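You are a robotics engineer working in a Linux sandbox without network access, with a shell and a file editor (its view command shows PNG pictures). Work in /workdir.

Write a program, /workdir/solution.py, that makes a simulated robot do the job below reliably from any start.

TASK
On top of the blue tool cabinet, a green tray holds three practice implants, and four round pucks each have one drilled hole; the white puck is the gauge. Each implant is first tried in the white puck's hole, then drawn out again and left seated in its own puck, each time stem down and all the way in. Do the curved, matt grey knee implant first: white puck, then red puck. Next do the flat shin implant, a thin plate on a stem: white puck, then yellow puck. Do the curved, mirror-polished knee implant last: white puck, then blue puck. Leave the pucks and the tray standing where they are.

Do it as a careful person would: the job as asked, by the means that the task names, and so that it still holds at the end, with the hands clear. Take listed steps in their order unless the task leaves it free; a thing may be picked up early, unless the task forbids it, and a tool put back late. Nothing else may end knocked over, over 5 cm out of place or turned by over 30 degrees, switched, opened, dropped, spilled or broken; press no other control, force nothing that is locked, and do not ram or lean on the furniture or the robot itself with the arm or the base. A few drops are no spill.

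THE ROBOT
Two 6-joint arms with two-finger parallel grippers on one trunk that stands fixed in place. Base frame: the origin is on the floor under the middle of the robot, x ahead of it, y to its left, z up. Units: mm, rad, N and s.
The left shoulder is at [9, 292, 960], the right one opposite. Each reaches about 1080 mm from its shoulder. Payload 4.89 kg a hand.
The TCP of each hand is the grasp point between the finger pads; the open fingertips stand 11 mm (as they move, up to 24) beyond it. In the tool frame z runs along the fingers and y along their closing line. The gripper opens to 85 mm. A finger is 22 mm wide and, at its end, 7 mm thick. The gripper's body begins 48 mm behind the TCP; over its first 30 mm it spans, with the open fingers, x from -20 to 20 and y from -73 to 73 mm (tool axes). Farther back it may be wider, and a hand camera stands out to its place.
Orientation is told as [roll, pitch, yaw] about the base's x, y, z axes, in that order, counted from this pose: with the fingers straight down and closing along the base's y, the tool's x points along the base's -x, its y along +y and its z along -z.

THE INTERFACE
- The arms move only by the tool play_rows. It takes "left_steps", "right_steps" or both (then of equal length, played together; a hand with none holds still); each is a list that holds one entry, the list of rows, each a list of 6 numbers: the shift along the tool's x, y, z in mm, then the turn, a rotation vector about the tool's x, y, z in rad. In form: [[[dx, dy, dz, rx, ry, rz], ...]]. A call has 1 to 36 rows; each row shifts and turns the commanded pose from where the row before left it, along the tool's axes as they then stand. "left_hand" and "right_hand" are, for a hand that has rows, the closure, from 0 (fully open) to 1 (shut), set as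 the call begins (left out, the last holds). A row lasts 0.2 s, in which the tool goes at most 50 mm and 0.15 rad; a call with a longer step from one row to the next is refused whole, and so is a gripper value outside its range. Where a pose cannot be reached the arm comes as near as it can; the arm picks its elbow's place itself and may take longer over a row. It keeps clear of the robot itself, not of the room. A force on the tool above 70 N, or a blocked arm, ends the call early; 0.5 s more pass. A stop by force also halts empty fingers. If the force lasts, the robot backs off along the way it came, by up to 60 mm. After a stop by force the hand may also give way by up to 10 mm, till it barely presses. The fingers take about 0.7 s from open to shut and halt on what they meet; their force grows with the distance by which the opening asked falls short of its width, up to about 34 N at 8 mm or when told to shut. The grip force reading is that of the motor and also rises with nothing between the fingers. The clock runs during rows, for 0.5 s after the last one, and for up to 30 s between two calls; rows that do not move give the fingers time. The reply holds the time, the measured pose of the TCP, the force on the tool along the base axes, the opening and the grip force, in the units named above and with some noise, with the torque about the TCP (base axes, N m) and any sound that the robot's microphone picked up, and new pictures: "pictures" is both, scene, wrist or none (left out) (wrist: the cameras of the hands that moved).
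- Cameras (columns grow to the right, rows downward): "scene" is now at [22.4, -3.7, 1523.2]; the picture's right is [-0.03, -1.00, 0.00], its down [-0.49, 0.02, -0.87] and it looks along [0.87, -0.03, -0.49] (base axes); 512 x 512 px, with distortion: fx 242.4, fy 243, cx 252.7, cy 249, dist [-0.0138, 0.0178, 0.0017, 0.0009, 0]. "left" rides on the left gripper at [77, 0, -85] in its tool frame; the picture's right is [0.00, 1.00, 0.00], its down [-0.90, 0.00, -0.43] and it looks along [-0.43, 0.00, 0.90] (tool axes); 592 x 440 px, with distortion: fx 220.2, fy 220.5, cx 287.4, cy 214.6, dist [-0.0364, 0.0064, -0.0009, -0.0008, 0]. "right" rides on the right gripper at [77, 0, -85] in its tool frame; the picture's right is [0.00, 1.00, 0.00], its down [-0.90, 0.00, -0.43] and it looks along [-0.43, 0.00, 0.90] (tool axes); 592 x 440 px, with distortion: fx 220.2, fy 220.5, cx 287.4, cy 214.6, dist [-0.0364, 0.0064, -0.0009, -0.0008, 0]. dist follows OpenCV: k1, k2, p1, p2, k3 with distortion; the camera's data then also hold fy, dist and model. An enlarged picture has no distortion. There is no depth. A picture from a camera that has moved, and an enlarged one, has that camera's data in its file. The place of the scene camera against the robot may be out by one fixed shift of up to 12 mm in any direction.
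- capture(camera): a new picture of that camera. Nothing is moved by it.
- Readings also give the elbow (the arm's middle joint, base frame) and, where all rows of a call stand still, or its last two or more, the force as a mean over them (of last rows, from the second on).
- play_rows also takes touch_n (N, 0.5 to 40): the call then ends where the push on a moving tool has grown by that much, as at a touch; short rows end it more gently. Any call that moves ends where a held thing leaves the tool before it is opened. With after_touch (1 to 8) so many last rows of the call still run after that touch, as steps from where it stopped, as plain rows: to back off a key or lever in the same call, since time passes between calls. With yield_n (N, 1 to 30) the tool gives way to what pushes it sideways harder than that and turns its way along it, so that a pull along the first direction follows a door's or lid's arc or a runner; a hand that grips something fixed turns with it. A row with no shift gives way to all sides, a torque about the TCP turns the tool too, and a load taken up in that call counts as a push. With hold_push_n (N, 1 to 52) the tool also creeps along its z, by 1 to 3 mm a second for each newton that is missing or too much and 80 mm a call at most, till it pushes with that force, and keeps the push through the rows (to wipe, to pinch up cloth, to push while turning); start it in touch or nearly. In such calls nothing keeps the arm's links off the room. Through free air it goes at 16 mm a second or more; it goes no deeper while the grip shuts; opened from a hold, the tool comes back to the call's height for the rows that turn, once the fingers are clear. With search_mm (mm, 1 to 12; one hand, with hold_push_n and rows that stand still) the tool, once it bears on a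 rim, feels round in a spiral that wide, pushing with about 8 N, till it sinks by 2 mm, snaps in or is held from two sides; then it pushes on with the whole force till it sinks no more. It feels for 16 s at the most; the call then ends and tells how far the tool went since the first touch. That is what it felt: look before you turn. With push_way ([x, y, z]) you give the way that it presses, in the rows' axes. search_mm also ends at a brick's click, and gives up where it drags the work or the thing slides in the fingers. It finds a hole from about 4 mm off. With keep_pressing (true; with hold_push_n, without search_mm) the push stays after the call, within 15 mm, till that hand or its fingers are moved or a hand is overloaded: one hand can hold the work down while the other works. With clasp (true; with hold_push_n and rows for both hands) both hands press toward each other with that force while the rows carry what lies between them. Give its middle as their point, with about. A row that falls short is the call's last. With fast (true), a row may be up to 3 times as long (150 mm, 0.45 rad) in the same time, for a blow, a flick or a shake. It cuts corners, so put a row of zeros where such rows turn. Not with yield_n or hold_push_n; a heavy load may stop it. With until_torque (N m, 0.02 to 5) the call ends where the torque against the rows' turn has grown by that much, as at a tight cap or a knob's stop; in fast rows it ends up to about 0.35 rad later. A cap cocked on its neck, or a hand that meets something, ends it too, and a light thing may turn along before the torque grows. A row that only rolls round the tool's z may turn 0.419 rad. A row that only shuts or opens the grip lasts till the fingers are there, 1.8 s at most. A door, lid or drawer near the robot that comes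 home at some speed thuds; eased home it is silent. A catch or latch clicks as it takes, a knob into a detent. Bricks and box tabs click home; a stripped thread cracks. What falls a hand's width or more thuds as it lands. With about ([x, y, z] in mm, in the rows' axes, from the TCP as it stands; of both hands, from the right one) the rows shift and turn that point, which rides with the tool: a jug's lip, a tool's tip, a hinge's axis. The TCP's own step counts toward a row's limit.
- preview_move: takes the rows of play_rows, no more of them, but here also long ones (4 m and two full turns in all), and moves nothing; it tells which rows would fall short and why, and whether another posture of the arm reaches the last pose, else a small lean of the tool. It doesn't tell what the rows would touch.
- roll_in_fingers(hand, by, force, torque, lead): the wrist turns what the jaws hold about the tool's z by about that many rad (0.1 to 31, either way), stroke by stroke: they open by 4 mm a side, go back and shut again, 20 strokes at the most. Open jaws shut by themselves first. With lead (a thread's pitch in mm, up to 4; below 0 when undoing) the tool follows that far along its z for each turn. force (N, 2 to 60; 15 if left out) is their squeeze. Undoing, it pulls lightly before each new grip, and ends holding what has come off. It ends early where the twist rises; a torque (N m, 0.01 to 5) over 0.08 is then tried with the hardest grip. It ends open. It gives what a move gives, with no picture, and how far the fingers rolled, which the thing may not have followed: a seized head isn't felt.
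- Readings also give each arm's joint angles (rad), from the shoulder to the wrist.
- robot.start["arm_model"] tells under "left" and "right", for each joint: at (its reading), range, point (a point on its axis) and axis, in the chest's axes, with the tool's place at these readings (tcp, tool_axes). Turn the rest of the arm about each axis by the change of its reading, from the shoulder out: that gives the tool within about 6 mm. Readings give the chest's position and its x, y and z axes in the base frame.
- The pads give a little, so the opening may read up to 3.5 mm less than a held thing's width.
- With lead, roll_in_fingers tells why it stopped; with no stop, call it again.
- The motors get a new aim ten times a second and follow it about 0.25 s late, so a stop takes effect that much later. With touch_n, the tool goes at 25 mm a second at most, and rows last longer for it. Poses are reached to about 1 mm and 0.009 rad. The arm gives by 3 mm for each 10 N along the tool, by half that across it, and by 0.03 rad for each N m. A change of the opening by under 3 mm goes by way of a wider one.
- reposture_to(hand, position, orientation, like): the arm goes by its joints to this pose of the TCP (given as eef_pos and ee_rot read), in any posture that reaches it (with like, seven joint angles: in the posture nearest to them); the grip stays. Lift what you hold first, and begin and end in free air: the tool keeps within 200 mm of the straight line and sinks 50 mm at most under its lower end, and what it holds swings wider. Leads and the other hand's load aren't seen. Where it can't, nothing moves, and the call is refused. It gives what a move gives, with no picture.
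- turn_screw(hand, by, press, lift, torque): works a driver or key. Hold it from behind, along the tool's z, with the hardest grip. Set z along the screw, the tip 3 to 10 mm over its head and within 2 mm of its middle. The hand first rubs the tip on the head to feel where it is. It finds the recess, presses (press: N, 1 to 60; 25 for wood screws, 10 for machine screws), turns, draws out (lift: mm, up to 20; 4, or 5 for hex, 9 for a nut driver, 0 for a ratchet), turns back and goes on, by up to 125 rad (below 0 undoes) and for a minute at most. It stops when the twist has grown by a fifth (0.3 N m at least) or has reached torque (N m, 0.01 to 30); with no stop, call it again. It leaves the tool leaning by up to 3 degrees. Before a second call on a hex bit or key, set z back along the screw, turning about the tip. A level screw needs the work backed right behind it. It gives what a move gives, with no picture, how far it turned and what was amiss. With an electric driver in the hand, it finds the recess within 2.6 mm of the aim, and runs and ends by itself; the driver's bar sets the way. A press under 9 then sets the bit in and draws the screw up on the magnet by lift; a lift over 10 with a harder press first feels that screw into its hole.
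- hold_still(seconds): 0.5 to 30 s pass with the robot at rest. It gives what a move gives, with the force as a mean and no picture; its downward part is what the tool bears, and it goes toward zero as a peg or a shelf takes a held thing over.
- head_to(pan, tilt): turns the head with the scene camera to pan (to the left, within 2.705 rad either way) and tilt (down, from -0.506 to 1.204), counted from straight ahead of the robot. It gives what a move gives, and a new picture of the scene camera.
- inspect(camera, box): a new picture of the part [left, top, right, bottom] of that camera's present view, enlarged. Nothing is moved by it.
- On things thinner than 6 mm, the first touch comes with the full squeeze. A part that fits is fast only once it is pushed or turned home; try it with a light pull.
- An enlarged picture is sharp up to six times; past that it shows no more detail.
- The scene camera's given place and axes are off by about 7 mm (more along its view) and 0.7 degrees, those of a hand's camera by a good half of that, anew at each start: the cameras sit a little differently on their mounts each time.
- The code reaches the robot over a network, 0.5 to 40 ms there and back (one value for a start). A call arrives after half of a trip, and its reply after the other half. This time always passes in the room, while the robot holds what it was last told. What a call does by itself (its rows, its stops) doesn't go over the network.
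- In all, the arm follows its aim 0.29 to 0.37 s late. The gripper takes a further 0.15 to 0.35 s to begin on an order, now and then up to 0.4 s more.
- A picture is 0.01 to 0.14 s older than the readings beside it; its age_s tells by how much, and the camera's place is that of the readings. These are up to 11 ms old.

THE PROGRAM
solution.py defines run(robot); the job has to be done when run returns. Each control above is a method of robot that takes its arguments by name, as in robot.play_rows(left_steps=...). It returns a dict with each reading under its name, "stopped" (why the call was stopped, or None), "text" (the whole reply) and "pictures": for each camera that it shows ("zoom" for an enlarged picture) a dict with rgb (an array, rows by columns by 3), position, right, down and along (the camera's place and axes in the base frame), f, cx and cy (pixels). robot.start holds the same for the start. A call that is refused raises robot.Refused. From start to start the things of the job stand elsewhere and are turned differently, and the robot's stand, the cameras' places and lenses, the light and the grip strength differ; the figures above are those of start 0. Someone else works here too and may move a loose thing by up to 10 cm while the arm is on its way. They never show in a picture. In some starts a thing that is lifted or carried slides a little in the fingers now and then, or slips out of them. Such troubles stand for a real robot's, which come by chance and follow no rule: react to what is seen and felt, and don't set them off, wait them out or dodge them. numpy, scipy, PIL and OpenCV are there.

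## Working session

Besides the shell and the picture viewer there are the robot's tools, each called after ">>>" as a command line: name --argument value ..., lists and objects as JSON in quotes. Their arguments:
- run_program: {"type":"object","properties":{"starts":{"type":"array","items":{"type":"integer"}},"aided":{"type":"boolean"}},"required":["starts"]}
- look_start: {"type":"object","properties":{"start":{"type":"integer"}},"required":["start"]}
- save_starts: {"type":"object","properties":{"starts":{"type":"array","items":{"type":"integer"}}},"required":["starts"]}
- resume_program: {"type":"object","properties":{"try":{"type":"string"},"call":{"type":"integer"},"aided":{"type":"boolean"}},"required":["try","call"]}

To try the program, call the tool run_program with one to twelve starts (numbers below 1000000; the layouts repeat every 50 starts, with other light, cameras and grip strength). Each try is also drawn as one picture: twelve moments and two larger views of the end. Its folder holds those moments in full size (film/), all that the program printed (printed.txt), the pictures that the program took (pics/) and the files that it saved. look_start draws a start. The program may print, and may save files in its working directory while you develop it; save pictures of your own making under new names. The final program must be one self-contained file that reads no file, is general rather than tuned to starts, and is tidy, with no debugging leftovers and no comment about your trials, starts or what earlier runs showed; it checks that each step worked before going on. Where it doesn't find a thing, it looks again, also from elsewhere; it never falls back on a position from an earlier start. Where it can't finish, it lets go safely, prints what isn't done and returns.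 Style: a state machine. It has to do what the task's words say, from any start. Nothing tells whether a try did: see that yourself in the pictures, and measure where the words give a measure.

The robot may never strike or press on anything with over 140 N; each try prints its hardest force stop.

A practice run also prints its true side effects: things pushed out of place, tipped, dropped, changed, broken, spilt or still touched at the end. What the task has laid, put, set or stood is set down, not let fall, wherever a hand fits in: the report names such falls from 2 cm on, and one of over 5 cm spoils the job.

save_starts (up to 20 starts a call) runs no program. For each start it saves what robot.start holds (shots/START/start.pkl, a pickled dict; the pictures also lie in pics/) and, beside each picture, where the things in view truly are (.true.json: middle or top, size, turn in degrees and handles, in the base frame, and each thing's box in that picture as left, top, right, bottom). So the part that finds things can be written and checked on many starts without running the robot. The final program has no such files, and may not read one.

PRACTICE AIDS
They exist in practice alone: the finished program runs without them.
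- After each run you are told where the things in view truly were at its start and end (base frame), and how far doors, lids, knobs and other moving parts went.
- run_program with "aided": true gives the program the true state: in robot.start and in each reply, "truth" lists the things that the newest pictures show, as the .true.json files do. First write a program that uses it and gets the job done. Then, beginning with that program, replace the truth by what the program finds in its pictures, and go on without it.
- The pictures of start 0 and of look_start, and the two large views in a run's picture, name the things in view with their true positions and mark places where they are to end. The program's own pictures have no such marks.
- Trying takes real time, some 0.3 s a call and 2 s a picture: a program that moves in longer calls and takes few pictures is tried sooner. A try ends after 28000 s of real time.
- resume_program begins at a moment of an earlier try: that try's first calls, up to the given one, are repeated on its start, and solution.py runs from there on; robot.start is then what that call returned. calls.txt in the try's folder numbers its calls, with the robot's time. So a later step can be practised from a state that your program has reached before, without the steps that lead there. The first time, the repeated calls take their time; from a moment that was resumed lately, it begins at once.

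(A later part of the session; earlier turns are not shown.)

```bash
cd /workdir; cat src/a_geom.py src/b_arm.py src/c_view.py
```

```text
import functools
import itertools

import cv2
import numpy as np
from scipy import ndimage
from scipy.spatial.transform import Rotation

# ---------------------------------------------------------------- geometry

UP = np.array([0.0, 0.0, 1.0])
TOOL_DOWN = np.diag([-1.0, 1.0, -1.0])


def unit(v):
    v = np.asarray(v, float)
    return v / np.maximum(np.linalg.norm(v, axis=-1, keepdims=True), 1e-12)


def turn(vector):
    return cv2.Rodrigues(np.asarray(vector, float))[0]


def turn_vector(matrix):
    return Rotation.from_matrix(matrix).as_rotvec()


class Pose:
    """A rigid placement: axes R (as columns) and origin p."""

    def __init__(self, p=(0, 0, 0), R=None):
        self.p = np.array(p, float)
        self.R = np.eye(3) if R is None else np.array(R, float)

    def __matmul__(self, other):
        return Pose(self.p + self.R @ other.p, self.R @ other.R)

    def __call__(self, points):
        return np.asarray(points, float) @ self.R.T + self.p

    def inverse(self):
        return Pose(-self.R.T @ self.p, self.R.T)

    def shifted(self, shift):
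        return Pose(self.p + shift, self.R)

    def raised(self, height):
        return self.shifted(UP * height)

    def at_height(self, z):
        return self.raised(z - self.p[2])

    def nudged(self, step, about):
        """Shifted by step[:3] and turned by step[3:] about the given point."""
        R = turn(step[3:])
        return Pose(about + R @ (self.p - about) + step[:3], R @ self.R)

    def gap(self, other):
        cosine = (np.trace(self.R.T @ other.R) - 1) / 2
        return np.linalg.norm(self.p - other.p), np.arccos(np.clip(cosine, -1, 1))

    def toward(self, other, share):
        swing = turn_vector(self.R.T @ other.R)
        return Pose(self.p + share * (other.p - self.p), self.R @ turn(share * swing))


def upright(p, yaw=0.0):
    return Pose(p, turn(UP * yaw))


def leaning(lean, yaw):
    """Tool axes with the fingers tipped forward by lean, forward being the heading yaw."""
    return turn(UP * yaw) @ turn([0, -lean, 0]) @ TOOL_DOWN


def heading(vector):
    return np.arctan2(vector[1], vector[0])


# ---------------------------------------------------------------- the arms

CAMERA_TILT = 0.444
CAMERA_MOUNT = Pose([77, 0, -85], turn([0, -CAMERA_TILT, 0]) @ turn(UP * np.pi / 2))
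FULL_OPENING = 85.0
STILL = [0.0] * 6


class Kinematics:
    """The arm's chain as robot.start tells it, in the base frame."""

    def __init__(self, model, chest):
        self.used = [i for i, axis in enumerate(model["axis"]) if np.any(axis)]
        self.at = np.array(model["at"])[self.used]
        self.low, self.high = np.array(model["range"])[self.used].T
        self.points = chest(model["point"])[self.used]
        self.axes = unit(np.array(model["axis"])[self.used] @ chest.R.T)
        self.tool = chest @ Pose(model["tcp"], Rotation.from_matrix(np.array(model["tool_axes"]).T).as_matrix())

    def forward(self, q):
        R, p = np.eye(3), np.zeros(3)
        points, axes = np.empty((6, 3)), np.empty((6, 3))
        for i in range(6):
            points[i], axes[i] = R @ self.points[i] + p, R @ self.axes[i]
            R = R @ turn(self.axes[i] * (q[i] - self.at[i]))
            p = points[i] - R @ self.points[i]
        return Pose(p, R) @ self.tool, points, axes

    def wrist_points(self, q):
        """Points round the housings of the wrist's joints."""
        tool, points, _ = self.forward(q)
        centres = np.vstack([points[3:], tool([0, 0, -242])])
        return (centres[:, None] + 62 * np.vstack([np.eye(3), -np.eye(3)])).reshape(-1, 3)

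    def solve(self, pose, q, margin):
        """Joint angles near q that give the pose with a margin (rad) from limits and singular postures, or None."""
        for _ in range(25):
            tool, points, axes = self.forward(q)
            miss = np.r_[(pose.p - tool.p) / 300, cv2.Rodrigues(pose.R @ tool.R.T)[0].ravel()]
            if np.abs(miss).max() < 1e-3:
                inside = np.all(q > self.low + margin) and np.all(q < self.high - margin)
                return q if inside and q[2] > 2.5 * margin and abs(np.sin(q[4])) > 2 * margin else None
            J = np.vstack([np.cross(axes, tool.p - points).T / 300, axes.T])
            step = np.linalg.solve(J.T @ J + 1e-4 * np.eye(6), J.T @ miss)
            q = q + step * min(1.0, 0.5 / np.abs(step).max())
        return None

    def follow(self, q, start, poses, margin=0.14):
        """The joint angles all along straight moves through the poses, or None."""
        course = []
        for pose in poses:
            far, angle = start.gap(pose)
            count = int(max(far / 70, angle / 0.35)) + 1
            for k in range(1, count + 1):
                q = self.solve(start.toward(pose, k / count), q, margin)
                if q is None:
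                    return None
                course.append(q)
            start = pose
        return course


class Arm:
    """One arm with its gripper and camera; it keeps track of the commanded pose."""

    def __init__(self, robot, side):
        start = robot.start
        self.robot, self.side = robot, side
        chest = Pose(start["chest position"], np.array(start["chest axes"]).T)
        self.chain = Kinematics(start["arm_model"][side], chest)
        self.lens = start["pictures"][side]
        self.shoulder = self.chain.points[0]
        self.mount_error, self.calibrated, self.parked = Pose(), False, False
        self.read(start)
        self.aim = self.pose

    def read(self, reply):
        side = self.side
        axes = Rotation.from_euler("xyz", reply[side + "_ee_rot"]).as_matrix() @ TOOL_DOWN
        self.pose = Pose(reply[side + "_eef_pos"], axes)
        self.joints = np.array(reply[side + "_joint angles"])[self.chain.used]
        self.opening = reply[side + "_gripper_width"]
        self.force = np.array(reply.get(side + "_mean force", reply[side + "_ft_force"]))

    def strain(self, tool):
        """A cost for how far out and how far off its easy posture the arm has to go for the pose."""
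        stretch = np.linalg.norm(tool([0, 0, -242]) - self.shoulder)
        ease = Pose(tool.p, leaning(0.4, heading(tool.p - self.shoulder))).gap(tool)[1]
        return np.inf if stretch > 910 else max(0, stretch - 600) / 1000 + max(0, stretch - 800) / 100 + 0.15 * ease ** 2

    def drawn_up(self, tool, rise, inward):
        """The pose raised, and brought toward the shoulder by a share of the rise."""
        return tool.shifted(rise * (UP + inward * unit((self.shoulder - tool.p) * (1, 1, 0))))

    def play(self, rows, closure=None, **options):
        if closure is not None:
            options[self.side + "_hand"] = float(closure)
        reply = self.robot.play_rows(**{self.side + "_steps": [rows]}, **options)
        self.read(reply)
        return reply["stopped"]

    def move(self, poses, step=45.0, rest=0, **options):
        """Straight moves through the poses; returns why they were stopped, or None."""
        poses = [poses] if isinstance(poses, Pose) else poses
        stops, last = [], self.aim
        for pose in poses:
            far, angle = last.gap(pose)
            count = max(1, int(np.ceil(max(far / step, angle / min(0.14, step / 280)))))
            stops += [last.toward(pose, k / count) for k in range(1, count + 1)]
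            last = pose
        stops += [last] * rest
        for first in range(0, len(stops), 36):
            course = [self.aim] + stops[first:first + 36]
            steps = [a.inverse() @ b for a, b in zip(course, course[1:])]
            stopped = self.play([np.r_[s.p, turn_vector(s.R)].round(5).tolist() for s in steps], **options)
            self.aim = course[-1]
            if stopped and "row's line" in stopped:
                way = unit(course[-1].p - course[0].p)
                self.aim = self.aim.shifted(way * ((self.pose.p - self.aim.p) @ way))
            far, angle = self.aim.gap(self.pose)
            if far > 8 or angle > 0.04 or (stopped and "row's line" not in stopped):
                self.aim = self.pose
                return stopped or "the arm fell short"
            if stopped:
                return stopped
        return None

    def reposture(self, pose):
        """Goes to the pose by the joints, into a posture like the one at the start."""
        orientation = Rotation.from_matrix(pose.R @ TOOL_DOWN).as_euler("xyz").tolist()
        like = list(self.robot.start[self.side + "_joint angles"])
        self.read(self.robot.reposture_to(hand=self.side, position=pose.p.tolist(), orientation=orientation, like=like))
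        self.aim = self.pose

    def grip(self, opening):
        self.play([STILL], closure=np.clip(1 - opening / FULL_OPENING, 0, 1))

    def camera(self, tool=None):
        return (tool or self.pose) @ CAMERA_MOUNT @ self.mount_error

    def picture(self):
        return View(self.robot.capture(camera=self.side)["pictures"][self.side], self)

    def close_up(self, points, margin=8.0):
        """An enlarged picture that takes in the points with a margin (mm) round them."""
        whole = View(self.lens, pose=self.camera())
        pixels, size = whole.project(points), np.array(whole.size)
        margin = margin * whole.f[0] / max(whole.depth(points).min(), 60)
        low, high = pixels.min(0) - margin, pixels.max(0) + margin
        span = size * np.clip(((high - low) / size).max(), 1 / 6, 0.99)
        corner = np.clip((low + high - span) / 2, 0, size - 1 - span)
        box = [int(v) for v in np.r_[corner, corner + span]]
        return View(self.robot.inspect(camera=self.side, box=box)["pictures"]["zoom"], self)


# ---------------------------------------------------------------- pictures

class View:
    """A picture with its camera; the camera's axes are right, down and along."""

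    def __init__(self, picture, arm=None, pose=None):
        axes = np.array([picture["right"], picture["down"], picture["along"]]).T
        self.told = Pose(picture["position"], Rotation.from_matrix(axes).as_matrix())
        self.pose = pose or (self.told @ arm.mount_error if arm else self.told)
        self.hand = arm and (arm.pose.inverse(), hand_boxes(arm.opening)[[0, 3, 4, 5, 6, 7, 8]] + np.array([-0.7, 0.7])[:, None])
        self.f = np.array([picture["f"], picture.get("fy", picture["f"])])
        self.centre = np.array([picture["cx"], picture["cy"]])
        self.dist = np.array(picture.get("dist", np.zeros(5)), float)
        self.rgb = picture["rgb"]
        self.size = self.rgb.shape[1::-1]
        self.twin = None

    def pair_with(self, earlier):
        """Heeds only edges that an earlier picture shows at the same place too: those that ride with the camera."""
        earlier.pose, earlier.twin, self.twin = self.pose, None, earlier

    def depth(self, points):
        return (np.asarray(points) - self.pose.p) @ self.pose.R[:, 2]

    def grain(self, point):
        """The size (mm) of a pixel at the point."""
        return self.depth(point) / self.f[0]

    def project(self, points):
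        local = (np.asarray(points, float) - self.pose.p) @ self.pose.R
        flat = local[..., :2] / np.maximum(local[..., 2:], 1.0)
        if self.dist.any():
            k1, k2, p1, p2, k3 = self.dist
            x, y = flat[..., 0], flat[..., 1]
            r = np.minimum(x * x + y * y, 4.0)
            gain = 1 + r * (k1 + r * (k2 + r * k3))
            flat = np.stack([x * gain + 2 * p1 * x * y + p2 * (r + 2 * x * x),
                             y * gain + 2 * p2 * x * y + p1 * (r + 2 * y * y)], -1)
        return flat * self.f + self.centre

    def rays(self, pixels):
        flat = (np.asarray(pixels, float).reshape(-1, 2) - self.centre) / self.f
        if self.dist.any():
            flat = cv2.undistortPoints(flat[:, None], np.eye(3), self.dist)[:, 0]
        return np.c_[flat, np.ones(len(flat))] @ self.pose.R.T

    def on_level(self, pixels, z):
        rays = self.rays(pixels)
        return self.pose.p + rays * ((z - self.pose.p[2]) / rays[:, 2:])

    def shows(self, points, border=2):
        pixels = self.project(points)
        inside = np.all((pixels >= border) & (pixels <= np.array(self.size) - 1 - border), -1)
        seen = inside & (self.depth(points) > 20)
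        if self.hand:
            to_tool, boxes = self.hand
            _, near, far = passage(to_tool(points)[..., None, :], to_tool(self.pose.p), boxes[:, 0], boxes[:, 1])
            seen &= np.all(near >= far, -1)
        return seen

    def tones(self):
        return cv2.GaussianBlur(np.log(self.rgb.astype(np.float32) + 30), (0, 0), 0.8)

    def sample(self, image, pixels):
        flat = np.ascontiguousarray(pixels, np.float32).reshape(len(pixels), -1, 2)
        values = cv2.remap(image, flat, None, cv2.INTER_LINEAR, borderMode=cv2.BORDER_REPLICATE)
        return values.reshape(pixels.shape[:-1] + image.shape[2:])

    def contrast(self, points, across, offsets):
        """How strong an edge is at each offset (mm) across each point."""
        pixels = self.project(points)
        step = self.project(points + across) - pixels
        normal = unit(step)
        line = pixels[:, None] + step[:, None] * offsets[None, :, None]
        change = 0
        for side in (-1.5, 0, 1.5):
            beside = line + side * (normal[:, ::-1] * (1, -1))[:, None]
            change = change + self.sample(self.tones, beside + normal[:, None]) - self.sample(self.tones, beside - normal[:, None])
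        strength = np.linalg.norm(change, axis=-1) / 3
        return np.sqrt(strength * self.twin.contrast(points, across, offsets)) if self.twin else strength

    def nearest_edges(self, points, across, reach):
        """The offset (mm) of the likeliest edge within reach of each point, and a weight for it."""
        offsets = np.linspace(-2, 2, 41) * reach
        strength = self.contrast(points, across, offsets)
        peak = (strength[:, 1:-1] >= strength[:, :-2]) & (strength[:, 1:-1] > strength[:, 2:])
        merit = peak * np.sqrt(strength[:, 1:-1]) * np.exp(-0.5 * (offsets[1:-1] / reach) ** 2)
        row, best = np.arange(len(points)), merit.argmax(1) + 1
        before, top, after = (strength[row, best + k] for k in (-1, 0, 1))
        shift = np.clip(0.5 * (before - after) / np.minimum(before - 2 * top + after, -1e-9), -1, 1)
        return offsets[best] + shift * (offsets[1] - offsets[0]), peak.any(1) * top ** 2 / (top ** 2 + 0.1 ** 2)
```

```bash
cd /workdir; cat src/d_solid.py src/e_fit.py
```

```text
# ---------------------------------------------------------------- shapes

HOLE_DEPTH = 26.0
PUCK_HOLES = [(0, 0, 20)]
TRAY_HOLES = [(x, y, 8) for x in (-42.5, 42.5) for y in (-85, 0, 85)]


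def passage(points, eye, low, high):
    """The way from each point to the eye, and the distances along it at which it enters and leaves a box."""
    way = unit(eye - points) + 1e-9
    ends = np.stack([(low - points) / way, (high - points) / way])
    return way, np.maximum(ends.min(0).max(-1), 0), np.minimum(ends.max(0).min(-1), np.linalg.norm(eye - points, axis=-1))


class Solid:
    """A body made of tubes, each a grid of rings [along, round, xyz] that is closed at both ends."""

    def __init__(self, tubes, cell=0.5, spacing=2.0, creases=True):
        edges, skin = [], []
        for tube in tubes:
            tube = np.concatenate([tube[:1] * 0 + tube[0].mean(0), tube, tube[:1] * 0 + tube[-1].mean(0)])
            beside = np.roll(tube, -1, 1)
            faces = np.cross(beside[1:] - tube[:-1], tube[1:] - beside[:-1])
            faces = unit(faces * np.sign(np.sum(faces * (tube[:-1] + beside[1:] - 2 * tube.mean((0, 1))))))
            for group in ((tube[1:-1], beside[1:-1], faces[:-1], faces[1:]),
                          (tube[:-1], tube[1:], faces, np.roll(faces, 1, 1))):
                edges.append(np.stack(group, 2).reshape(-1, 4, 3))
            skin.append(np.stack([tube[:-1], beside[:-1], tube[1:], beside[1:]], 2).reshape(-1, 4, 3))
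        a, b, n1, n2 = np.concatenate(edges).transpose(1, 0, 2)
        length = np.linalg.norm(b - a, axis=1)
        count = np.ceil(length / spacing - 1e-6).astype(int) * (np.sum(n1 * n2, 1) < 0.99999)
        which = np.repeat(np.arange(len(a)), count)
        share = (np.arange(len(which)) - np.repeat(np.cumsum(count) - count, count) + 0.5) / count[which]
        self.points = a[which] + (b - a)[which] * share[:, None]
        self.spans = (b - a)[which] / count[which, None]
        self.n1, self.n2 = n1[which], n2[which]
        self.sharp = creases & (np.sum(self.n1 * self.n2, 1) < 0.6)
        self.fill(np.concatenate(skin), cell)

    def fill(self, quads, cell):
        self.cell, self.low = cell, quads.min((0, 1)) - 2 * cell
        self.high = quads.max((0, 1)) + 2 * cell
        self.middle, self.radius = (self.low + self.high) / 2, np.linalg.norm(self.high - self.low) / 2
        filled = np.zeros(np.ceil((self.high - self.low) / cell).astype(int) + 1, bool)
        sides = [np.maximum(np.linalg.norm(quads[:, k] - quads[:, 0], axis=1),
                            np.linalg.norm(quads[:, 3] - quads[:, 3 - k], axis=1)) for k in (1, 2)]
        counts = 2 ** np.ceil(np.log2(np.array(sides).T / (0.6 * cell) + 2)).astype(int)
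        for nu, nv in np.unique(counts, axis=0):
            u, v = (w.ravel() for w in np.meshgrid(np.linspace(0, 1, nu), np.linspace(0, 1, nv)))
            blend = np.stack([(1 - u) * (1 - v), u * (1 - v), (1 - u) * v, u * v], 1)
            dots = blend @ quads[np.all(counts == (nu, nv), 1)]
            filled[tuple(np.rint((dots.reshape(-1, 3) - self.low) / cell).astype(int).T)] = True
        self.filled = ndimage.binary_fill_holes(filled)
        dots = np.argwhere(filled) * cell + self.low
        self.skin = dots[np.unique(np.floor((dots - self.low) / 2) @ (1e6, 1e3, 1), return_index=True)[1]]
        self.centre = self.skin.mean(0)

    def holds(self, points):
        index = np.rint((points - self.low) / self.cell).astype(int)
        index = np.clip(index, 0, np.array(self.filled.shape) - 1)
        return self.filled[index[..., 0], index[..., 1], index[..., 2]]

    def hides(self, points, eye):
        """Whether the body stands between the points and the eye (both in its own frame)."""
        way, near, far = passage(points, eye, self.low, self.high)
        hidden, passes = np.zeros(len(points), bool), near < far
        if passes.any():
            along = np.linspace(near[passes], far[passes], 40).T
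            hidden[passes] = self.holds(points[passes, None] + way[passes, None] * along[..., None]).any(1)
        return hidden

    def edges(self, eye):
        """Samples of the outlines and creases that the eye sees: points, directions across them, lengths."""
        rays = unit(self.points - eye)
        s1, s2 = np.sum(self.n1 * rays, 1), np.sum(self.n2 * rays, 1)
        rim = s1 * s2 < 0
        index = np.flatnonzero(rim | (self.sharp & (s1 < 0) & (s2 < 0)))
        across = np.cross(self.spans[index], rays[index])
        length, outward, rim = np.linalg.norm(across, axis=1), unit(self.n1[index] + self.n2[index]), rim[index]
        across = unit(across * np.sign(np.sum(across * outward, 1) + 1e-9)[:, None])
        beside = self.points[index] + np.where(rim[:, None], across, outward) * 2.2 * self.cell
        seen = ~self.hides(beside, eye) & (length > 0.15)
        seen &= ~(rim & self.holds(beside + rays[index] * 4 * self.cell))
        return self.points[index[seen]], across[seen], length[seen]


def lathe(profile, at=(0, 0), sides=32):
    angle = np.arange(sides) * 2 * np.pi / sides
    return np.array([np.c_[at[0] + r * np.cos(angle), at[1] + r * np.sin(angle), np.full(sides, z)] for r, z in profile])


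def prism(outline, levels):
    return np.array([np.c_[outline, np.full(len(outline), z)] for z in levels])


def block(low, high):
    corners = [(low[0], low[1]), (high[0], low[1]), (high[0], high[1]), (low[0], high[1])]
    return prism(np.array(corners, float), (low[2], high[2]))


def knee_solid():
    """The knee implant: a C-shaped shell round the y axis, notched toward -x, its stem's tip at the origin."""
    first, last, notch = np.radians([-103.7, 117.1, -14.6])
    tail = np.array([0, 0.4, 1.3, 3, 5.5, 9]) / 28
    angles = np.r_[first + tail, np.radians([-74, -66, -58, -50, -42]), notch - np.array([6, 3.6, 1.8, 0.6, 0]) / 28,
                   np.radians(np.linspace(-9, 90, 12)), last - tail[::-1]]
    arc, rings = np.linspace(0, np.pi / 2, 5), []
    for angle in angles:
        from_end = min(angle - first, last - angle) * 28
        corner = (6.6 if angle < 0 else 8.8) * (1 - np.sqrt(1 - (1 - min(from_end / 9, 1)) ** 2))
        cleft = np.sqrt(1 - (1 - np.clip((notch - angle) * 28 / 9, 0, 1)) ** 2)
        inner, outer = 8.7 * cleft + corner * (angle < 0), 29.87 - corner
        lining = min(19.4 / max(np.cos(angle), 0.1), 21.8 / max(abs(np.sin(angle)), 0.1),
                     20.3 / max(np.cos(abs(angle) - np.pi / 4), 0.1))
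        scale = min(1, (outer - inner) / 15)
        shoulder, lip = 6.9 * scale, 6.2 * cleft * scale + 0.5
        y = np.r_[outer - shoulder * (1 - np.cos(arc)), np.linspace(outer - shoulder, inner + lip, 7)[1:-1],
                  inner + lip * (1 - np.cos(arc[::-1]))]
        drop = np.r_[2.57 * (1 - np.sin(arc)), np.zeros(5), 1.6 * cleft * (1 - np.sin(arc[::-1]))]
        radius = 28.66 - 2 * np.exp(-(y / 9.5) ** 2) - drop - 1.07 * (1 - min(from_end / 6, 1)) ** 2
        y, radius = np.r_[inner, outer, y], np.r_[lining, lining, np.maximum(radius, lining + 0.3)]
        rings.append(np.c_[radius * np.sin(angle), y, 49.12 + radius * np.cos(angle)])
    stem = lathe([(5, 0), (6, 1), (6, 56.3), (9.6, 66.5), (9.6, 69)], sides=24)
    solid = Solid([np.array(rings), np.array(rings) * (1, -1, 1), stem])
    solid.spans[(np.abs(solid.points[:, 1]) < 0.05) & (np.abs(solid.spans[:, 1]) < 0.05) & (solid.points[:, 2] > 30)] = 0
    return solid


def shin_outline():
    angle = np.linspace(0, 2 * np.pi, 48, endpoint=False)
    y = 34.7 * np.sign(np.sin(angle)) * np.abs(np.sin(angle)) ** 0.9
    return np.c_[np.maximum(23.3 * np.sign(np.cos(angle)) * np.abs(np.cos(angle)) ** 0.9, -15 - 0.36 * np.abs(y)), y]


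def shin_solid():
    """The shin implant: a kidney-shaped plate, notched toward -x, its stem's tip at the origin."""
    outline = shin_outline()
    along = unit(np.roll(outline, -1, 0) - np.roll(outline, 1, 0))
    recess = outline + 2.3 * along[:, ::-1] * (-1, 1)
    plate = np.concatenate([prism(outline, (46.5, 52)), prism(recess, (52, 50.6))])
    fin = np.array([block((3, -1.3, 34.8), (6, 1.3, 34.8))[0], block((3, -1.3, 46.5), (21.3, 1.3, 46.5))[0]])
    stem = lathe([(5, 0), (6, 1), (6, 34), (8.4, 44), (8.4, 46)], sides=24)
    return Solid([plate, stem, upright((0, 0, 0), 1.83)(fin), upright((0, 0, 0), -1.83)(fin)])


def puck_solid():
    profile = [(44.6, 0), (46, 1.4), (46, 18.6), (44.6, 20), (16, 20), (16, 45.1), (15.1, 46), (7.9, 46), (6.9, 45), (6.9, 20)]
    return Solid([lathe(profile, sides=48)], creases=False)


def tray_solid():
    basin = [block((-87.5 + inset, -130 + inset, z), (87.5 - inset, 130 - inset, z))[0]
             for inset, z in ((0, 0), (0, 26.3), (5.8, 26.3), (5.8, 8))]
    boss = [(13.8, 7), (13.8, 33.2), (13, 34), (8.2, 34), (7.2, 33), (7.2, 8)]
    return Solid([np.array(basin)] + [lathe(boss, hole[:2], 24) for hole in TRAY_HOLES], cell=1.0, spacing=3.0)


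def fingertip(opening):
    """How far the fingertips stand beyond the TCP."""
    return 11 + 0.91 * (np.sqrt(57 ** 2 - (opening / 2 - 4.5) ** 2) - 42.5)


def hand_boxes(opening):
    """The gripper as boxes [low corner, high corner] in the tool's frame."""
    half, tip = opening / 2, fingertip(opening)
    boxes = [((-20, -38, -100), (20, 38, -48)), ((-38, -38, -150), (38, 38, -85)), ((-60, -22, -135), (95, 22, -87))]
    for x, near, far, back, front in ((11, half, half + 7.5, tip - 38, tip), (8, half, half + 14, tip - 38, tip - 6),
                                      (14, half - 3, half + 31, tip - 56, tip - 38),
                                      (20, 0, max(half + 31, 64), -84, tip - 52)):
        boxes += [((-x, near, back), (x, far, front)), ((-x, -far, back), (x, -near, front))]
    return np.array(boxes, float)


@functools.cache
def hand_points(opening):
    """Points on the edges of the gripper's boxes, and on their middle lines."""
    points = []
    for low, high in hand_boxes(opening):
        for axis in range(3):
            counts = [int((high - low)[k] / 7) + 2 if k == axis else 3 for k in range(3)]
            points += itertools.product(*map(np.linspace, low, high, counts))
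    return np.unique(np.round(points, 1), axis=0)


# ---------------------------------------------------------------- fitting shapes to pictures

MOUNT_SLACK = (4, 4, 4, 0.01, 0.01, 0.01)


class Thing:
    """A loose thing; an implant that stands in a hole knows its holder."""

    def __init__(self, name, solid, colour=None, holes=(), grips=(), rests=(), pose=None):
        self.name, self.solid, self.colour = name, solid, colour
        self.holes, self.grips, self.rests = holes, grips, rests
        self.pose, self.holder, self.bad_grips = pose, None, []

    @property
    def middle(self):
        return self.pose(self.solid.middle)

    @property
    def surface(self):
        return self.pose(self.solid.skin[::5])

    def hides(self, points, eye):
        to_own = self.pose.inverse()
        return self.solid.hides(to_own(points), to_own(eye))

    def edges(self, view, scene):
        """The edge samples that the view should show, as Solid.edges gives them but in the base frame."""
        points, across, length = self.solid.edges(self.pose.inverse()(view.pose.p))
        points, across = self.pose(points), across @ self.pose.R.T
        seen = view.shows(points)
        for other in scene:
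            if other is not self and other.pose and seen.any():
                seen[seen] = ~other.hides(points[seen] + unit(view.pose.p - points[seen]) * 2, view.pose.p)
        return points[seen], across[seen], length[seen]

    def agreement(self, views, scene, tolerance=0.5):
        """The share of its edges that the views bear out."""
        found, total = 0.0, 20.0
        for view in views:
            points, across, length = self.edges(view, scene)
            if len(points):
                reach = max(tolerance, 1.3 * view.grain(self.middle))
                offset, weight = view.nearest_edges(points, across, reach)
                found += np.sum(length * weight * np.exp(-(offset / reach) ** 4))
                total += length.sum()
        return found / total

    def fit(self, views, scene, slack, reaches, frame=None, arm=None):
        """Moves the pose till its edges lie on those in the views, and returns their agreement.

        The slack tells how far it may be out, along and about the frame's axes; the reaches how far
        edges are looked for, round by round. With an arm, that camera's mount is fitted as well.
        """
        frame, expected, mount = frame or Pose(self.middle), self.pose, arm and arm.mount_error
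        stiffness = np.diag(np.r_[slack, MOUNT_SLACK if arm else ()] ** -2.0)
        moved = np.zeros(len(stiffness))
        for reach in reaches:
            slopes, offsets, weights, widths = [], [], [], []
            for view in views:
                points, across, length = self.edges(view, scene)
                if len(points):
                    width = max(reach, view.grain(self.middle))
                    offset, weight = view.nearest_edges(points, across, width)
                    lever = points - frame(moved[:3])
                    slope = [across @ frame.R, np.cross(lever, across) @ frame.R]
                    if arm:
                        slope += [-across @ view.pose.R, -np.cross(points - view.pose.p, across) @ view.pose.R]
                    slopes.append(np.hstack(slope))
                    offsets.append(offset)
                    weights.append(weight * length / (0.4 + width ** 2))
                    widths.append(np.full(len(offset), 0.6 * width))
            if not slopes:
                return 0.0
            slope, offset, weight, width = map(np.concatenate, (slopes, offsets, weights, widths))
            step = np.zeros(len(moved))
            for _ in range(4):
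                trust = weight / (1 + ((offset - slope @ step) / width) ** 2)
                step = np.linalg.solve(slope.T @ (slope * trust[:, None]) + stiffness,
                                       slope.T @ (trust * offset) - stiffness @ moved)
            moved += step
            self.pose = expected.nudged(np.r_[frame.R @ moved[:3], frame.R @ moved[3:6]], frame.p)
            if arm:
                arm.mount_error = mount @ Pose(moved[6:9], turn(moved[9:]))
                for view in views:
                    view.pose = view.told @ arm.mount_error
        return self.agreement(views, scene)
```

```bash
cd /workdir; cat src/f_find.py src/g_plan.py
```

```text
# ---------------------------------------------------------------- finding things

CABINET_HEIGHT = 960.0
CABINET_SIZE = np.array([456.0, 680.0])
MAP_LOW, MAP_HIGH = np.array([250.0, -660.0]), np.array([1150.0, 660.0])
HUES = {"red": (0, 11, 80), "yellow": (25, 9, 100), "green": (77, 17, 45), "blue": (107, 9, 65)}


class ColourMap:
    """A picture laid flat on a plane a little over the mat, seen from above."""

    CELL = 3.0

    def __init__(self, view, level):
        self.view, self.level = view, level
        x, y = np.meshgrid(*(np.arange(a, b, self.CELL) for a, b in zip(MAP_LOW, MAP_HIGH)), indexing="ij")
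        self.places = np.stack([x, y, np.full(x.shape, level + 15)], -1)
        flat = view.sample(cv2.GaussianBlur(view.rgb, (0, 0), 0.7), view.project(self.places))
        hue, saturation, value = cv2.cvtColor(flat, cv2.COLOR_RGB2HSV).astype(int).transpose(2, 0, 1)
        masks = {colour: (np.abs((hue - middle + 90) % 180 - 90) <= spread) & (saturation > least) & (value > 30)
                 for colour, (middle, spread, least) in HUES.items()}
        masks.update(white=(saturation < 65) & (value > 115), dark=(saturation < 65) & (value < 95))
        seen = view.shows(self.places)
        self.masks = {colour: np.float32(mask & seen) for colour, mask in masks.items()}

    def cover(self, colour, footprint, scale=1.0):
        """For each place, the share of a convex footprint, laid there and scaled, that has the colour."""
        hull = cv2.convexHull(np.float32(footprint[:, 1::-1] / self.CELL))[:, 0]
        middle = (hull.min(0) + hull.max(0)) / 2
        cells = np.rint(np.clip(middle + (hull - middle) * scale, -140, 140)).astype(np.int32)
        half = np.abs(cells).max()
        kernel = cv2.fillConvexPoly(np.zeros((2 * half + 1,) * 2, np.float32), cells + half, 1)
        return cv2.filter2D(self.masks[colour], -1, kernel / kernel.sum(), borderType=cv2.BORDER_CONSTANT)

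    def peak(self, score):
        return self.places[np.unravel_index(score.argmax(), score.shape)]

    def cabinet(self):
        """The low and high corner of the cabinet's top, a dark mat inside a blue rim; None if it isn't seen."""
        corners = np.array(list(itertools.product((-0.5, 0.5), repeat=2))) * CABINET_SIZE
        inner, edge, outer = (self.cover("blue", corners, scale) * scale ** 2 for scale in (0.96, 1, 1.04))
        score = (edge - inner - 0.5 * (outer - edge)) / 0.08 * self.cover("dark", corners)
        return self.peak(score)[:2] + corners[[0, 3]] if score.max() > 0.1 else None

    def likely_poses(self, thing, top):
        """Where patches of the thing's colour and size lie on the cabinet's top, the best first."""
        def match(footprint):
            return 2 * (self.cover(thing.colour, footprint) - self.cover(thing.colour, footprint, 1.41))

        skin = thing.solid.skin[::7]
        rough = match(skin) * np.all((self.places[..., :2] > top[0] + 15) & (self.places[..., :2] < top[1] - 15), -1)
        for _ in range(3):
            if rough.max() < 0.25:
                return
            near, found = self.peak(rough), []
            around = np.linalg.norm(self.places - near, axis=-1) < thing.solid.radius
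            for yaw in np.arange(-0.5, 0.5, 1 / 24) * np.pi if len(thing.holes) > 1 else [0.0]:
                pixels = self.view.project(upright(near, yaw).at_height(self.level)(skin))
                score = match(self.view.on_level(pixels, near[2]) - near) * around
                found.append((score.max(), upright(self.peak(score), yaw).at_height(self.level)))
            yield max(found, key=lambda pair: pair[0])[1]
            rough[around] = 0


def seated_poses(implant, holder, hole, views, scene):
    """The best fit of the implant to the views if it stands in that hole: its agreement and pose."""
    trial, scored, scene = Thing(implant.name, implant.solid), [], [thing for thing in scene if thing is not implant]
    for yaw in np.arange(24) * np.pi / 12:
        trial.pose = holder.pose @ upright(hole, yaw)
        scored.append((trial.agreement(views, scene, 2.0), trial.pose))
    fitted = []
    for _, trial.pose in sorted(scored, key=lambda pair: -pair[0])[:3]:
        fitted.append((trial.fit(views, scene, (1, 1, 0.5, 0.02, 0.02, 0.3), (3, 2, 1.5, 1, 0.6), Pose(trial.pose.p)), trial.pose))
    return max(fitted, key=lambda pair: pair[0])


def glitter(knee, views):
    """How much fine detail a knee's outer face shows: much if it mirrors the room, little if it is matt."""
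    angle, y = (v.ravel() for v in np.meshgrid(np.linspace(-1.2, 1.2, 50), np.r_[-23:-12, 13:24]))
    normals = np.c_[np.sin(angle), 0 * y, np.cos(angle)]
    points, detail = knee.pose(28.6 * normals + np.c_[0 * y, y, 0 * y + 49]), []
    for view in views:
        seen = view.shows(points) & (np.sum(normals @ knee.pose.R.T * unit(view.pose.p - points), 1) > 0.45)
        fine = view.tones - cv2.GaussianBlur(view.tones, (0, 0), 1.2 / view.grain(knee.middle))
        detail += list(np.linalg.norm(view.sample(fine, view.project(points)), axis=-1).ravel()[seen])
    return np.mean(detail)


# ---------------------------------------------------------------- finding an implant that lies anyhow

def stray_metal(view, scene, top, level):
    """A mask of the bare metal on the cabinet's top that no known thing accounts for."""
    def paint(points, value):
        if np.all(view.depth(points) > 10):
            cv2.fillConvexPoly(free, cv2.convexHull(np.clip(view.project(points), -3000, 3000).astype(np.int32)), value)

    rows, columns = np.indices(view.size[::-1])[:, ::4, ::4]
    pixels = np.c_[columns.ravel(), rows.ravel()]
    places = view.on_level(pixels, level + 15)
    free = np.all((places[:, :2] > top[0] + 16) & (places[:, :2] < top[1] - 16), 1) & (view.depth(places) > 0)
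    free = cv2.resize(np.uint8(free).reshape(rows.shape), view.size, interpolation=cv2.INTER_NEAREST)
    for thing in scene:
        if thing.pose and thing.colour in (None, "white"):
            paint(thing.middle + 1.06 * (thing.surface - thing.middle), 0)
    for box in view.hand[1] if view.hand else ():
        paint(view.hand[0].inverse()(list(itertools.product(*(box + [[-2], [2]]).T))), 0)
    _, saturation, value = cv2.split(cv2.cvtColor(cv2.GaussianBlur(view.rgb, (0, 0), 0.8), cv2.COLOR_RGB2HSV))
    grey = (free > 0) & (saturation < 55)
    mat = np.clip(np.percentile(value[grey], 30), 35, 75) if grey.any() else 255
    return np.float32(grey & (value > 1.5 * mat + 12))


def metal_places(views, masks, places):
    """For each place, how much stray metal the views show round it."""
    shares = []
    for view, mask in zip(views, masks):
        blurred = cv2.GaussianBlur(mask, (0, 0), 16 / max(np.median(view.grain(places)), 0.2))
        shares.append(view.sample(blurred, view.project(places)) * view.shows(places))
    return np.mean(np.sqrt(shares), 0) ** 2


def spread_directions(count):
    z = 1 - (2 * np.arange(count) + 1) / count
    angle = np.arange(count) * np.pi * (3 - np.sqrt(5))
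    return np.c_[np.sqrt(1 - z * z) * np.cos(angle), np.sqrt(1 - z * z) * np.sin(angle), z]


@functools.cache
def all_turns():
    """Orientations about eight degrees apart."""
    tilts = [Rotation.align_vectors([way], [UP])[0].as_matrix() for way in spread_directions(560)]
    return np.array([tilt @ turn(UP * yaw) for tilt in tilts for yaw in np.arange(36) * np.pi / 18])


@functools.cache
def outlines(solid):
    """Directions all round a solid, and evenly spread samples of the edges seen from each."""
    ways, samples = spread_directions(500), []
    for way in ways:
        points, across, length = solid.edges(solid.centre + 220 * way)
        picks = np.searchsorted(np.cumsum(length), (np.arange(56) + 0.5) / 56 * length.sum())
        samples.append((points[picks] - solid.centre, across[picks]))
    return ways, np.float32(samples)


def edge_patches(view, centre, shifts):
    """Round the centre, at 1.5 mm a cell: the evidence for an edge in eight directions, at each shift."""
    span = (np.arange(336) - 167.5) * 0.5
    sight = unit(centre - view.pose.p)
    right = unit(np.cross(view.pose.R[:, 1], sight))
    axes = np.array([right, np.cross(sight, right)])
    plane = centre + np.stack(np.meshgrid(span, span), -1) @ axes
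    tones = cv2.GaussianBlur(view.sample(view.tones, view.project(plane)), (0, 0), 0.7)
    dx, dy = (cv2.Sobel(tones, -1, *order, scale=1 / 4) for order in ((1, 0), (0, 1)))
    xx, xy, yy = (cv2.GaussianBlur(np.sum(a * b, -1), (0, 0), 1.5) for a, b in ((dx, dx), (dx, dy), (dy, dy)))
    evidence = []
    for angle in np.arange(8) * np.pi / 4:
        strength = np.maximum((xx - yy) * np.cos(angle) + 2 * xy * np.sin(angle), 0) / (xx + yy + 0.008)
        spread = cv2.dilate(np.float32(strength ** 3), cv2.getStructuringElement(cv2.MORPH_ELLIPSE, (7, 7)))
        evidence.append(cv2.GaussianBlur(spread, (0, 0), 2.5)[1::3, 1::3])
    evidence = np.uint8(255 * np.maximum(evidence - 0.6 * np.mean(evidence, 0), 0))
    cells = np.rint(shifts @ axes.T / 3).astype(int)
    steps, which = np.unique(cells, axis=0, return_inverse=True)
    patches = np.stack([np.roll(evidence, (-2 * down, -2 * across), (1, 2)) for across, down in steps], -1)
    return sight, axes, patches, which.ravel()


def matching_poses(solid, views, centre, turns, count):
    """The poses near the centre whose outlines best match the edges in the views."""
    shifts = np.array([s for s in itertools.product(range(-18, 19, 3), repeat=3) if np.linalg.norm(s) < 20])
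    ways, samples = outlines(solid)
    prepared = [(view, *edge_patches(view, centre, shifts)) for view in views]
    scores, places = [], []
    for chunk in np.array_split(np.float32(turns), len(turns) // 1000 + 1):
        total = 0
        for view, sight, axes, patches, which in prepared:
            points, across = samples[np.argmax(-sight @ chunk @ ways.T, 1)].transpose(1, 0, 2, 3)
            to_view = (np.float32([*axes, sight]) @ chunk).transpose(0, 2, 1)
            points, across, distance = points @ to_view, across @ to_view, np.linalg.norm(centre - view.pose.p)
            cells = np.rint(points[..., :2] * (distance / (distance + points[..., 2:])) / 1.5 + 55.5).astype(int).clip(0, 111)
            direction = np.rint(np.arctan2(across[..., 1], across[..., 0]) * 8 / np.pi).astype(int) % 8
            total = total + patches[direction, cells[..., 1], cells[..., 0]].sum(1, dtype=np.uint16)[:, which]
        scores += list(total.max(1))
        places += list(centre + shifts[total.argmax(1)])
    poses = []
    for index in np.argsort(scores)[::-1]:
        pose = Pose(places[index] - turns[index] @ solid.centre, turns[index])
        if all(pose.gap(other)[1] > 0.25 for other in poses):
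            poses.append(pose)
            if len(poses) == count:
                break
    return poses


def best_pose(implant, views, scene, poses, slack, frame=None):
    """Fits the implant from each of the poses, and returns the best agreement and its pose."""
    trial, scene = Thing(implant.name, implant.solid), [thing for thing in scene if thing is not implant]
    for reaches, others, keep in (((4, 3, 2, 1.2), [], 6), ((2, 1.5, 1, 0.7, 0.5), scene, 1)):
        fits = [(trial.fit(views, others, slack, reaches, frame), trial.pose) for trial.pose in poses]
        fits = sorted(fits, key=lambda pair: -pair[0])[:keep]
        poses = [pose for _, pose in fits]
    return fits[0]


# ---------------------------------------------------------------- grips

X, Y = np.eye(3)[:2]
STANDOFF = 60.0
LET_GO = 16
LIFT, HOVER = HOLE_DEPTH + 12, HOLE_DEPTH + 36
BEST_LEAN = 0.45
# How an implant may be laid on the mat: a cost, and its tilt from upright as a rotation vector.
KNEE_RESTS = [(0, (np.pi / 2, 0, 0)), (0, (-np.pi / 2, 0, 0)), (4, (np.pi, 0, 0))]
SHIN_RESTS = [(cost, (0, side * tilt, 0)) for cost, tilt in ((0, 1.23), (0.4, 1.42), (0.8, 1.62)) for side in (-1, 1)] + [(4, (np.pi, 0, 0))]


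class Grip:
    """A way to hold an implant: the tool's pose in the implant's frame, the width there, the opening before."""

    def __init__(self, solid, contact, closing, way_in, width, bite, room, cost):
        axes = np.array([np.cross(closing, way_in), closing, way_in]).T
        self.solid, self.tool = solid, Pose(contact + way_in * (bite - fingertip(width)), axes)
        self.width, self.gape, self.cost = width, min(width + room, FULL_OPENING), cost

    def resembles(self, other):
        return self.width == other.width and self.tool.R[:, 2] @ other.tool.R[:, 2] > 0.95

    def is_free(self):
        """Whether the open hand can come in along its fingers, and shut, without meeting the implant elsewhere."""
        points = self.tool.inverse()(self.solid.skin[::2])[:, None]
        boxes, shut = hand_boxes(self.gape), hand_boxes(self.width + 4)
        within = np.all((points[..., :2] > boxes[:, 0, :2] - 1) & (points[..., :2] < boxes[:, 1, :2] + 1), -1)
        return not np.any(within & (points[..., 2] < boxes[:, 1, 2] + 4)
                          | np.all((points > shut[:, 0]) & (points < shut[:, 1]), -1))

    def aiming_cost(self):
        """How ill the hold suits putting the stem in a hole under the eye of the hand's own camera."""
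        lean, eye = np.arccos(np.clip(-self.tool.R[2, 2], -1, 1)), self.tool(CAMERA_MOUNT.p)
        tip = np.array([[0, 0, 0], [0, 0, 7]]) + 8 * unit(eye * (1, 1, 0))
        if lean > 1.15 or eye[2] < 30 or self.solid.hides(tip, eye).any():
            return np.inf
        return 1.5 * abs(lean - BEST_LEAN) + 0.2 * (eye[0] > 50)


def grips_about(solid, contact, closing, width, cost, bites):
    """Grips at one pair of contacts, from all round the closing line."""
    grips = []
    for lean, side, (bite, room, extra) in itertools.product(
            np.arange(-20, 22) * 0.15, (1, -1), ((bites[0], 24, 0), (bites[0], 12, 0.5), (bites[1], 24, 0.4), (bites[1], 12, 0.9))):
        way_in = np.sin(lean) * np.cross(closing, UP) - np.cos(lean) * UP
        grips.append(Grip(solid, np.array(contact, float), side * closing, way_in, width, bite, room, cost + extra))
    return grips


def stem_grips(solid, heights):
    return [grip for height in heights for yaw in np.arange(12) * np.pi / 12
            for grip in grips_about(solid, (0, 0, height), turn(UP * yaw) @ X, 12, 1.0, (18, 10))]


def pinches(solid, edge, closing, inward, width):
    """Grips on a thin part, over its edge."""
    return [Grip(solid, np.array(edge, float), side * closing, turn(closing * skew) @ inward, width, bite, room, 1.5 + abs(skew) + extra)
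            for side, skew in itertools.product((1, -1), (0, -0.35, 0.35, -0.7, 0.7))
            for bite, room, extra in ((15, 18, 0), (15, 11, 0.4), (10, 18, 0.5), (10, 11, 0.9))]


def knee_grips(solid):
    grips = stem_grips(solid, (13, 24))
    for angle in np.radians([0, -30, 30, -60, 60, -88, 90]):
        outward = np.array([np.sin(angle), 0, np.cos(angle)])
        grips += grips_about(solid, 49 * UP + 23.5 * outward, Y, 60, abs(angle), (20, 11))
        for side in (-1, 1):
            grips += pinches(solid, 49 * UP + 23.5 * outward + side * 30 * Y, outward, -side * Y, 10)
    for y in (-14, 14):
        grips += grips_about(solid, (0, y, 49), X, 57, 1.0, (18, 9))
    return grips


def shin_grips(solid):
    grips = stem_grips(solid, (13, 22)) + grips_about(solid, (0, 0, 49), Y, 69, 1.0, (14, 7))
    for y, cost in ((0, 0), (-10, 0.6), (10, 0.6)):
        grips += grips_about(solid, (0.4, y, 49), X, 43, cost, (15, 8))
    for x, y in shin_outline()[::2]:
        grips += pinches(solid, (x, y, 49.2), UP, -unit((x, 0.7 * y, 0)), 5.5)
    return grips


# ---------------------------------------------------------------- planning moves

HEADROOM = 14.0


class Terrain:
    """The heights of the cabinet's top, its rim, the wall behind it and the things on it."""

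    CELL = 2.0

    def __init__(self, top, level, things):
        self.top, self.level, self.things = top, level, things
        heights = np.full(((MAP_HIGH - MAP_LOW) / self.CELL).astype(int), level, np.float32)
        if top is not None:
            (front, right), (back, left) = self.cells(top)
            heights[:, :right - 30] = heights[:, left + 30:] = level + 200
            heights[front - 5:back + 5, right - 30:left + 30] = level + 15
            heights[front + 9:back - 9, right + 9:left - 9] = level
            heights[back - 4:] = level + 1000
        for thing in things:
            skin = thing.pose(thing.solid.skin)
            np.maximum.at(heights, tuple(self.cells(skin).T), skin[:, 2].astype(np.float32))
        self.tight, self.wide = (cv2.dilate(heights, cv2.getStructuringElement(cv2.MORPH_ELLIPSE, (k, k))) for k in (3, 9))

    def cells(self, points):
        return ((np.clip(points[:, :2], MAP_LOW, MAP_HIGH - 1) - MAP_LOW) / self.CELL).astype(int)

    def crowding(self, points):
        """A cost for how near the points come to anything; infinite where they touch."""
        cells = tuple(self.cells(points).T)
        if np.min(points[:, 2] - self.tight[cells]) < 1.5:
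            return np.inf
        return float(np.clip(1 - np.min(points[:, 2] - self.wide[cells]) / 4, 0, 1)) * 0.7

    def free_places(self):
        """The roomiest places on the mat, each with a cost."""
        room, places = cv2.distanceTransform(np.uint8(self.tight < self.level + 2), cv2.DIST_L2, 5) * self.CELL, []
        room[:self.cells(self.top)[0, 0] + 10] = 0
        while len(places) < 4 and room.max() > 48:
            row, column = np.unravel_index(room.argmax(), room.shape)
            places.append((max(0, 110 - room.max()) / 80, np.r_[MAP_LOW + np.array([row, column]) * self.CELL, self.level]))
            cv2.circle(room, (int(column), int(row)), 40, 0, -1)
        return places

    def tallest(self, start, end):
        """The top of the tallest thing that is near the line between two places, or may be put there."""
        line = np.linspace(start[:2], end[:2], 12)
        near = [thing for thing in self.things if np.linalg.norm(line - thing.middle[:2], axis=1).min() < 140 + thing.solid.radius]
        return max([self.level + 46] + [thing.surface[:, 2].max() for thing in near])

    def route(self, arm, joints, start, end, body, margin=0.14):
        """Poses that take the body (points in the tool's frame) over everything to the end, and the joints there."""
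        floor, middle = self.tallest(start.p, end.p) + HEADROOM, (start.p + end.p) / 2

        def lack(pose):
            return max(0.0, floor - pose(body)[:, 2].min())

        easy = Pose(middle, leaning(0.3, heading(middle - arm.shoulder)))
        for inward, by_way_of in itertools.product((0, 0.6), ([], [easy])):
            corners = [arm.drawn_up(pose, lack(pose), inward) for pose in [start] + by_way_of + [end]]
            dip = max(lack(a.toward(b, share)) for a, b in zip(corners, corners[1:]) for share in (0.25, 0.5, 0.75))
            poses = [arm.drawn_up(pose, dip, inward) for pose in corners] + [end]
            course = arm.chain.follow(joints, start, poses, margin)
            if course:
                passed = [arm.chain.wrist_points(q) for q in course]
                passed += [low.toward(high, share)(body) for low, high in ((start, poses[0]), (end, poses[-2]))
                           for share in (0.3, 0.6) if inward]
                if self.crowding(np.vstack(passed)) < np.inf:
                    return poses, course[-1]
        return None

    def best_goal(self, arm, joints, start, tool, width, goals, body, limit=np.inf):
        """The cheapest of the goals to which a hold can take the implant from the start: its cost and pose, or None."""
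        options = []
        for cost, goal in goals.open_to(tool, width, self.level):
            if cost < limit:
                end = goal @ tool
                options.append((cost + arm.strain(end) + 0.1 * start.gap(end)[1], goal, end))
        best, tries = None, 0
        for cost, goal, end in sorted(options, key=lambda option: option[0]):
            if cost >= limit or tries == 6:
                break
            cost += self.crowding(sweep(end, width, width + LET_GO))
            if cost < limit:
                tries += 1
                way = self.route(arm, joints, start, end.raised(HOVER), body)
                if way and arm.chain.follow(way[1], end.raised(HOVER), [end, backed_off(end)]) and goals.leads_on(goal):
                    best, limit = (cost, goal), cost
        return best

    def best_grasp(self, arms, implant, goals, good_enough=0.0):
        """The cheapest arm and grip that take the implant to one of the goals, or None."""
        options = []
        for grip in implant.grips:
            if (implant.pose.R @ grip.tool.R[:, 2])[2] < -0.2 and not (goals.aimed and grip.aiming_cost == np.inf):
                pose = implant.pose @ grip.tool
                cost = grip.cost + sum(grip.resembles(bad) for bad in implant.bad_grips)
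                cost += self.crowding(sweep(pose, grip.width, grip.gape)) + (grip.aiming_cost if goals.aimed else 0)
                if cost < np.inf and grip.is_free:
                    least = min([cost for cost, _ in goals.open_to(grip.tool, grip.width, self.level)], default=np.inf)
                    options += [(cost + least + arm.strain(pose) + 0.05 * arm.parked, least, arm, grip, pose) for arm in arms]
        best, limit = None, np.inf
        for cost, least, arm, grip, pose in sorted(options, key=lambda option: option[0]):
            if cost >= limit - good_enough:
                break
            way = self.route(arm, arm.joints, arm.pose, backed_off(pose), hand_points(grip.gape))
            course = way and arm.chain.follow(way[1], backed_off(pose), [pose, pose.raised(LIFT)])
            if course:
                body = np.vstack([hand_points(grip.width), grip.tool.inverse()(implant.solid.skin[::5])])
                found = self.best_goal(arm, course[-1], pose.raised(LIFT), grip.tool, grip.width, goals, body, limit - cost + least)
                if found:
                    best, limit = (arm, grip), cost - least + found[0]
        return best


class Goals:
    """Poses (each with a cost) in which an implant may be put; aimed ones need the stem's tip in sight."""

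    def __init__(self, choices, aimed, leads_on=lambda goal: True):
        self.choices, self.aimed, self.leads_on = choices, aimed, functools.cache(leads_on)
        tilts = np.reshape([np.r_[goal.R[2], goal.p[2]] for _, goal in choices], (-1, 4))
        self.tilts, self.which = np.unique(tilts.round(3), axis=0, return_inverse=True)

    def open_to(self, tool, width, level):
        """Those in which a hand that holds it so comes from above and stays over the level."""
        lowest = np.min(sweep(tool, width, width + LET_GO) @ self.tilts[:, :3].T, 0) + self.tilts[:, 3]
        usable = (lowest > level + 1.5) & (self.tilts[:, :3] @ tool.R[:, 2] < -0.2)
        return list(itertools.compress(self.choices, usable[self.which.ravel()]))


def backed_off(tool, distance=STANDOFF):
    return tool.shifted(-distance * tool.R[:, 2])


def sweep(tool, width, gape):
    """Points of the hand as it comes in along its fingers and closes."""
    return np.vstack([tool(hand_points(width))] + [backed_off(tool, back)(hand_points(min(gape, FULL_OPENING))) for back in (0, 12, 30)])


def viewpoint(target, distance, slant, yaw):
    """The tool's pose that has its camera look at the target, slant off the vertical, toward the heading yaw."""
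    axes = leaning(slant - CAMERA_TILT, yaw)
    return Pose(target - axes @ (distance * CAMERA_MOUNT.R[:, 2] + CAMERA_MOUNT.p), axes)
```

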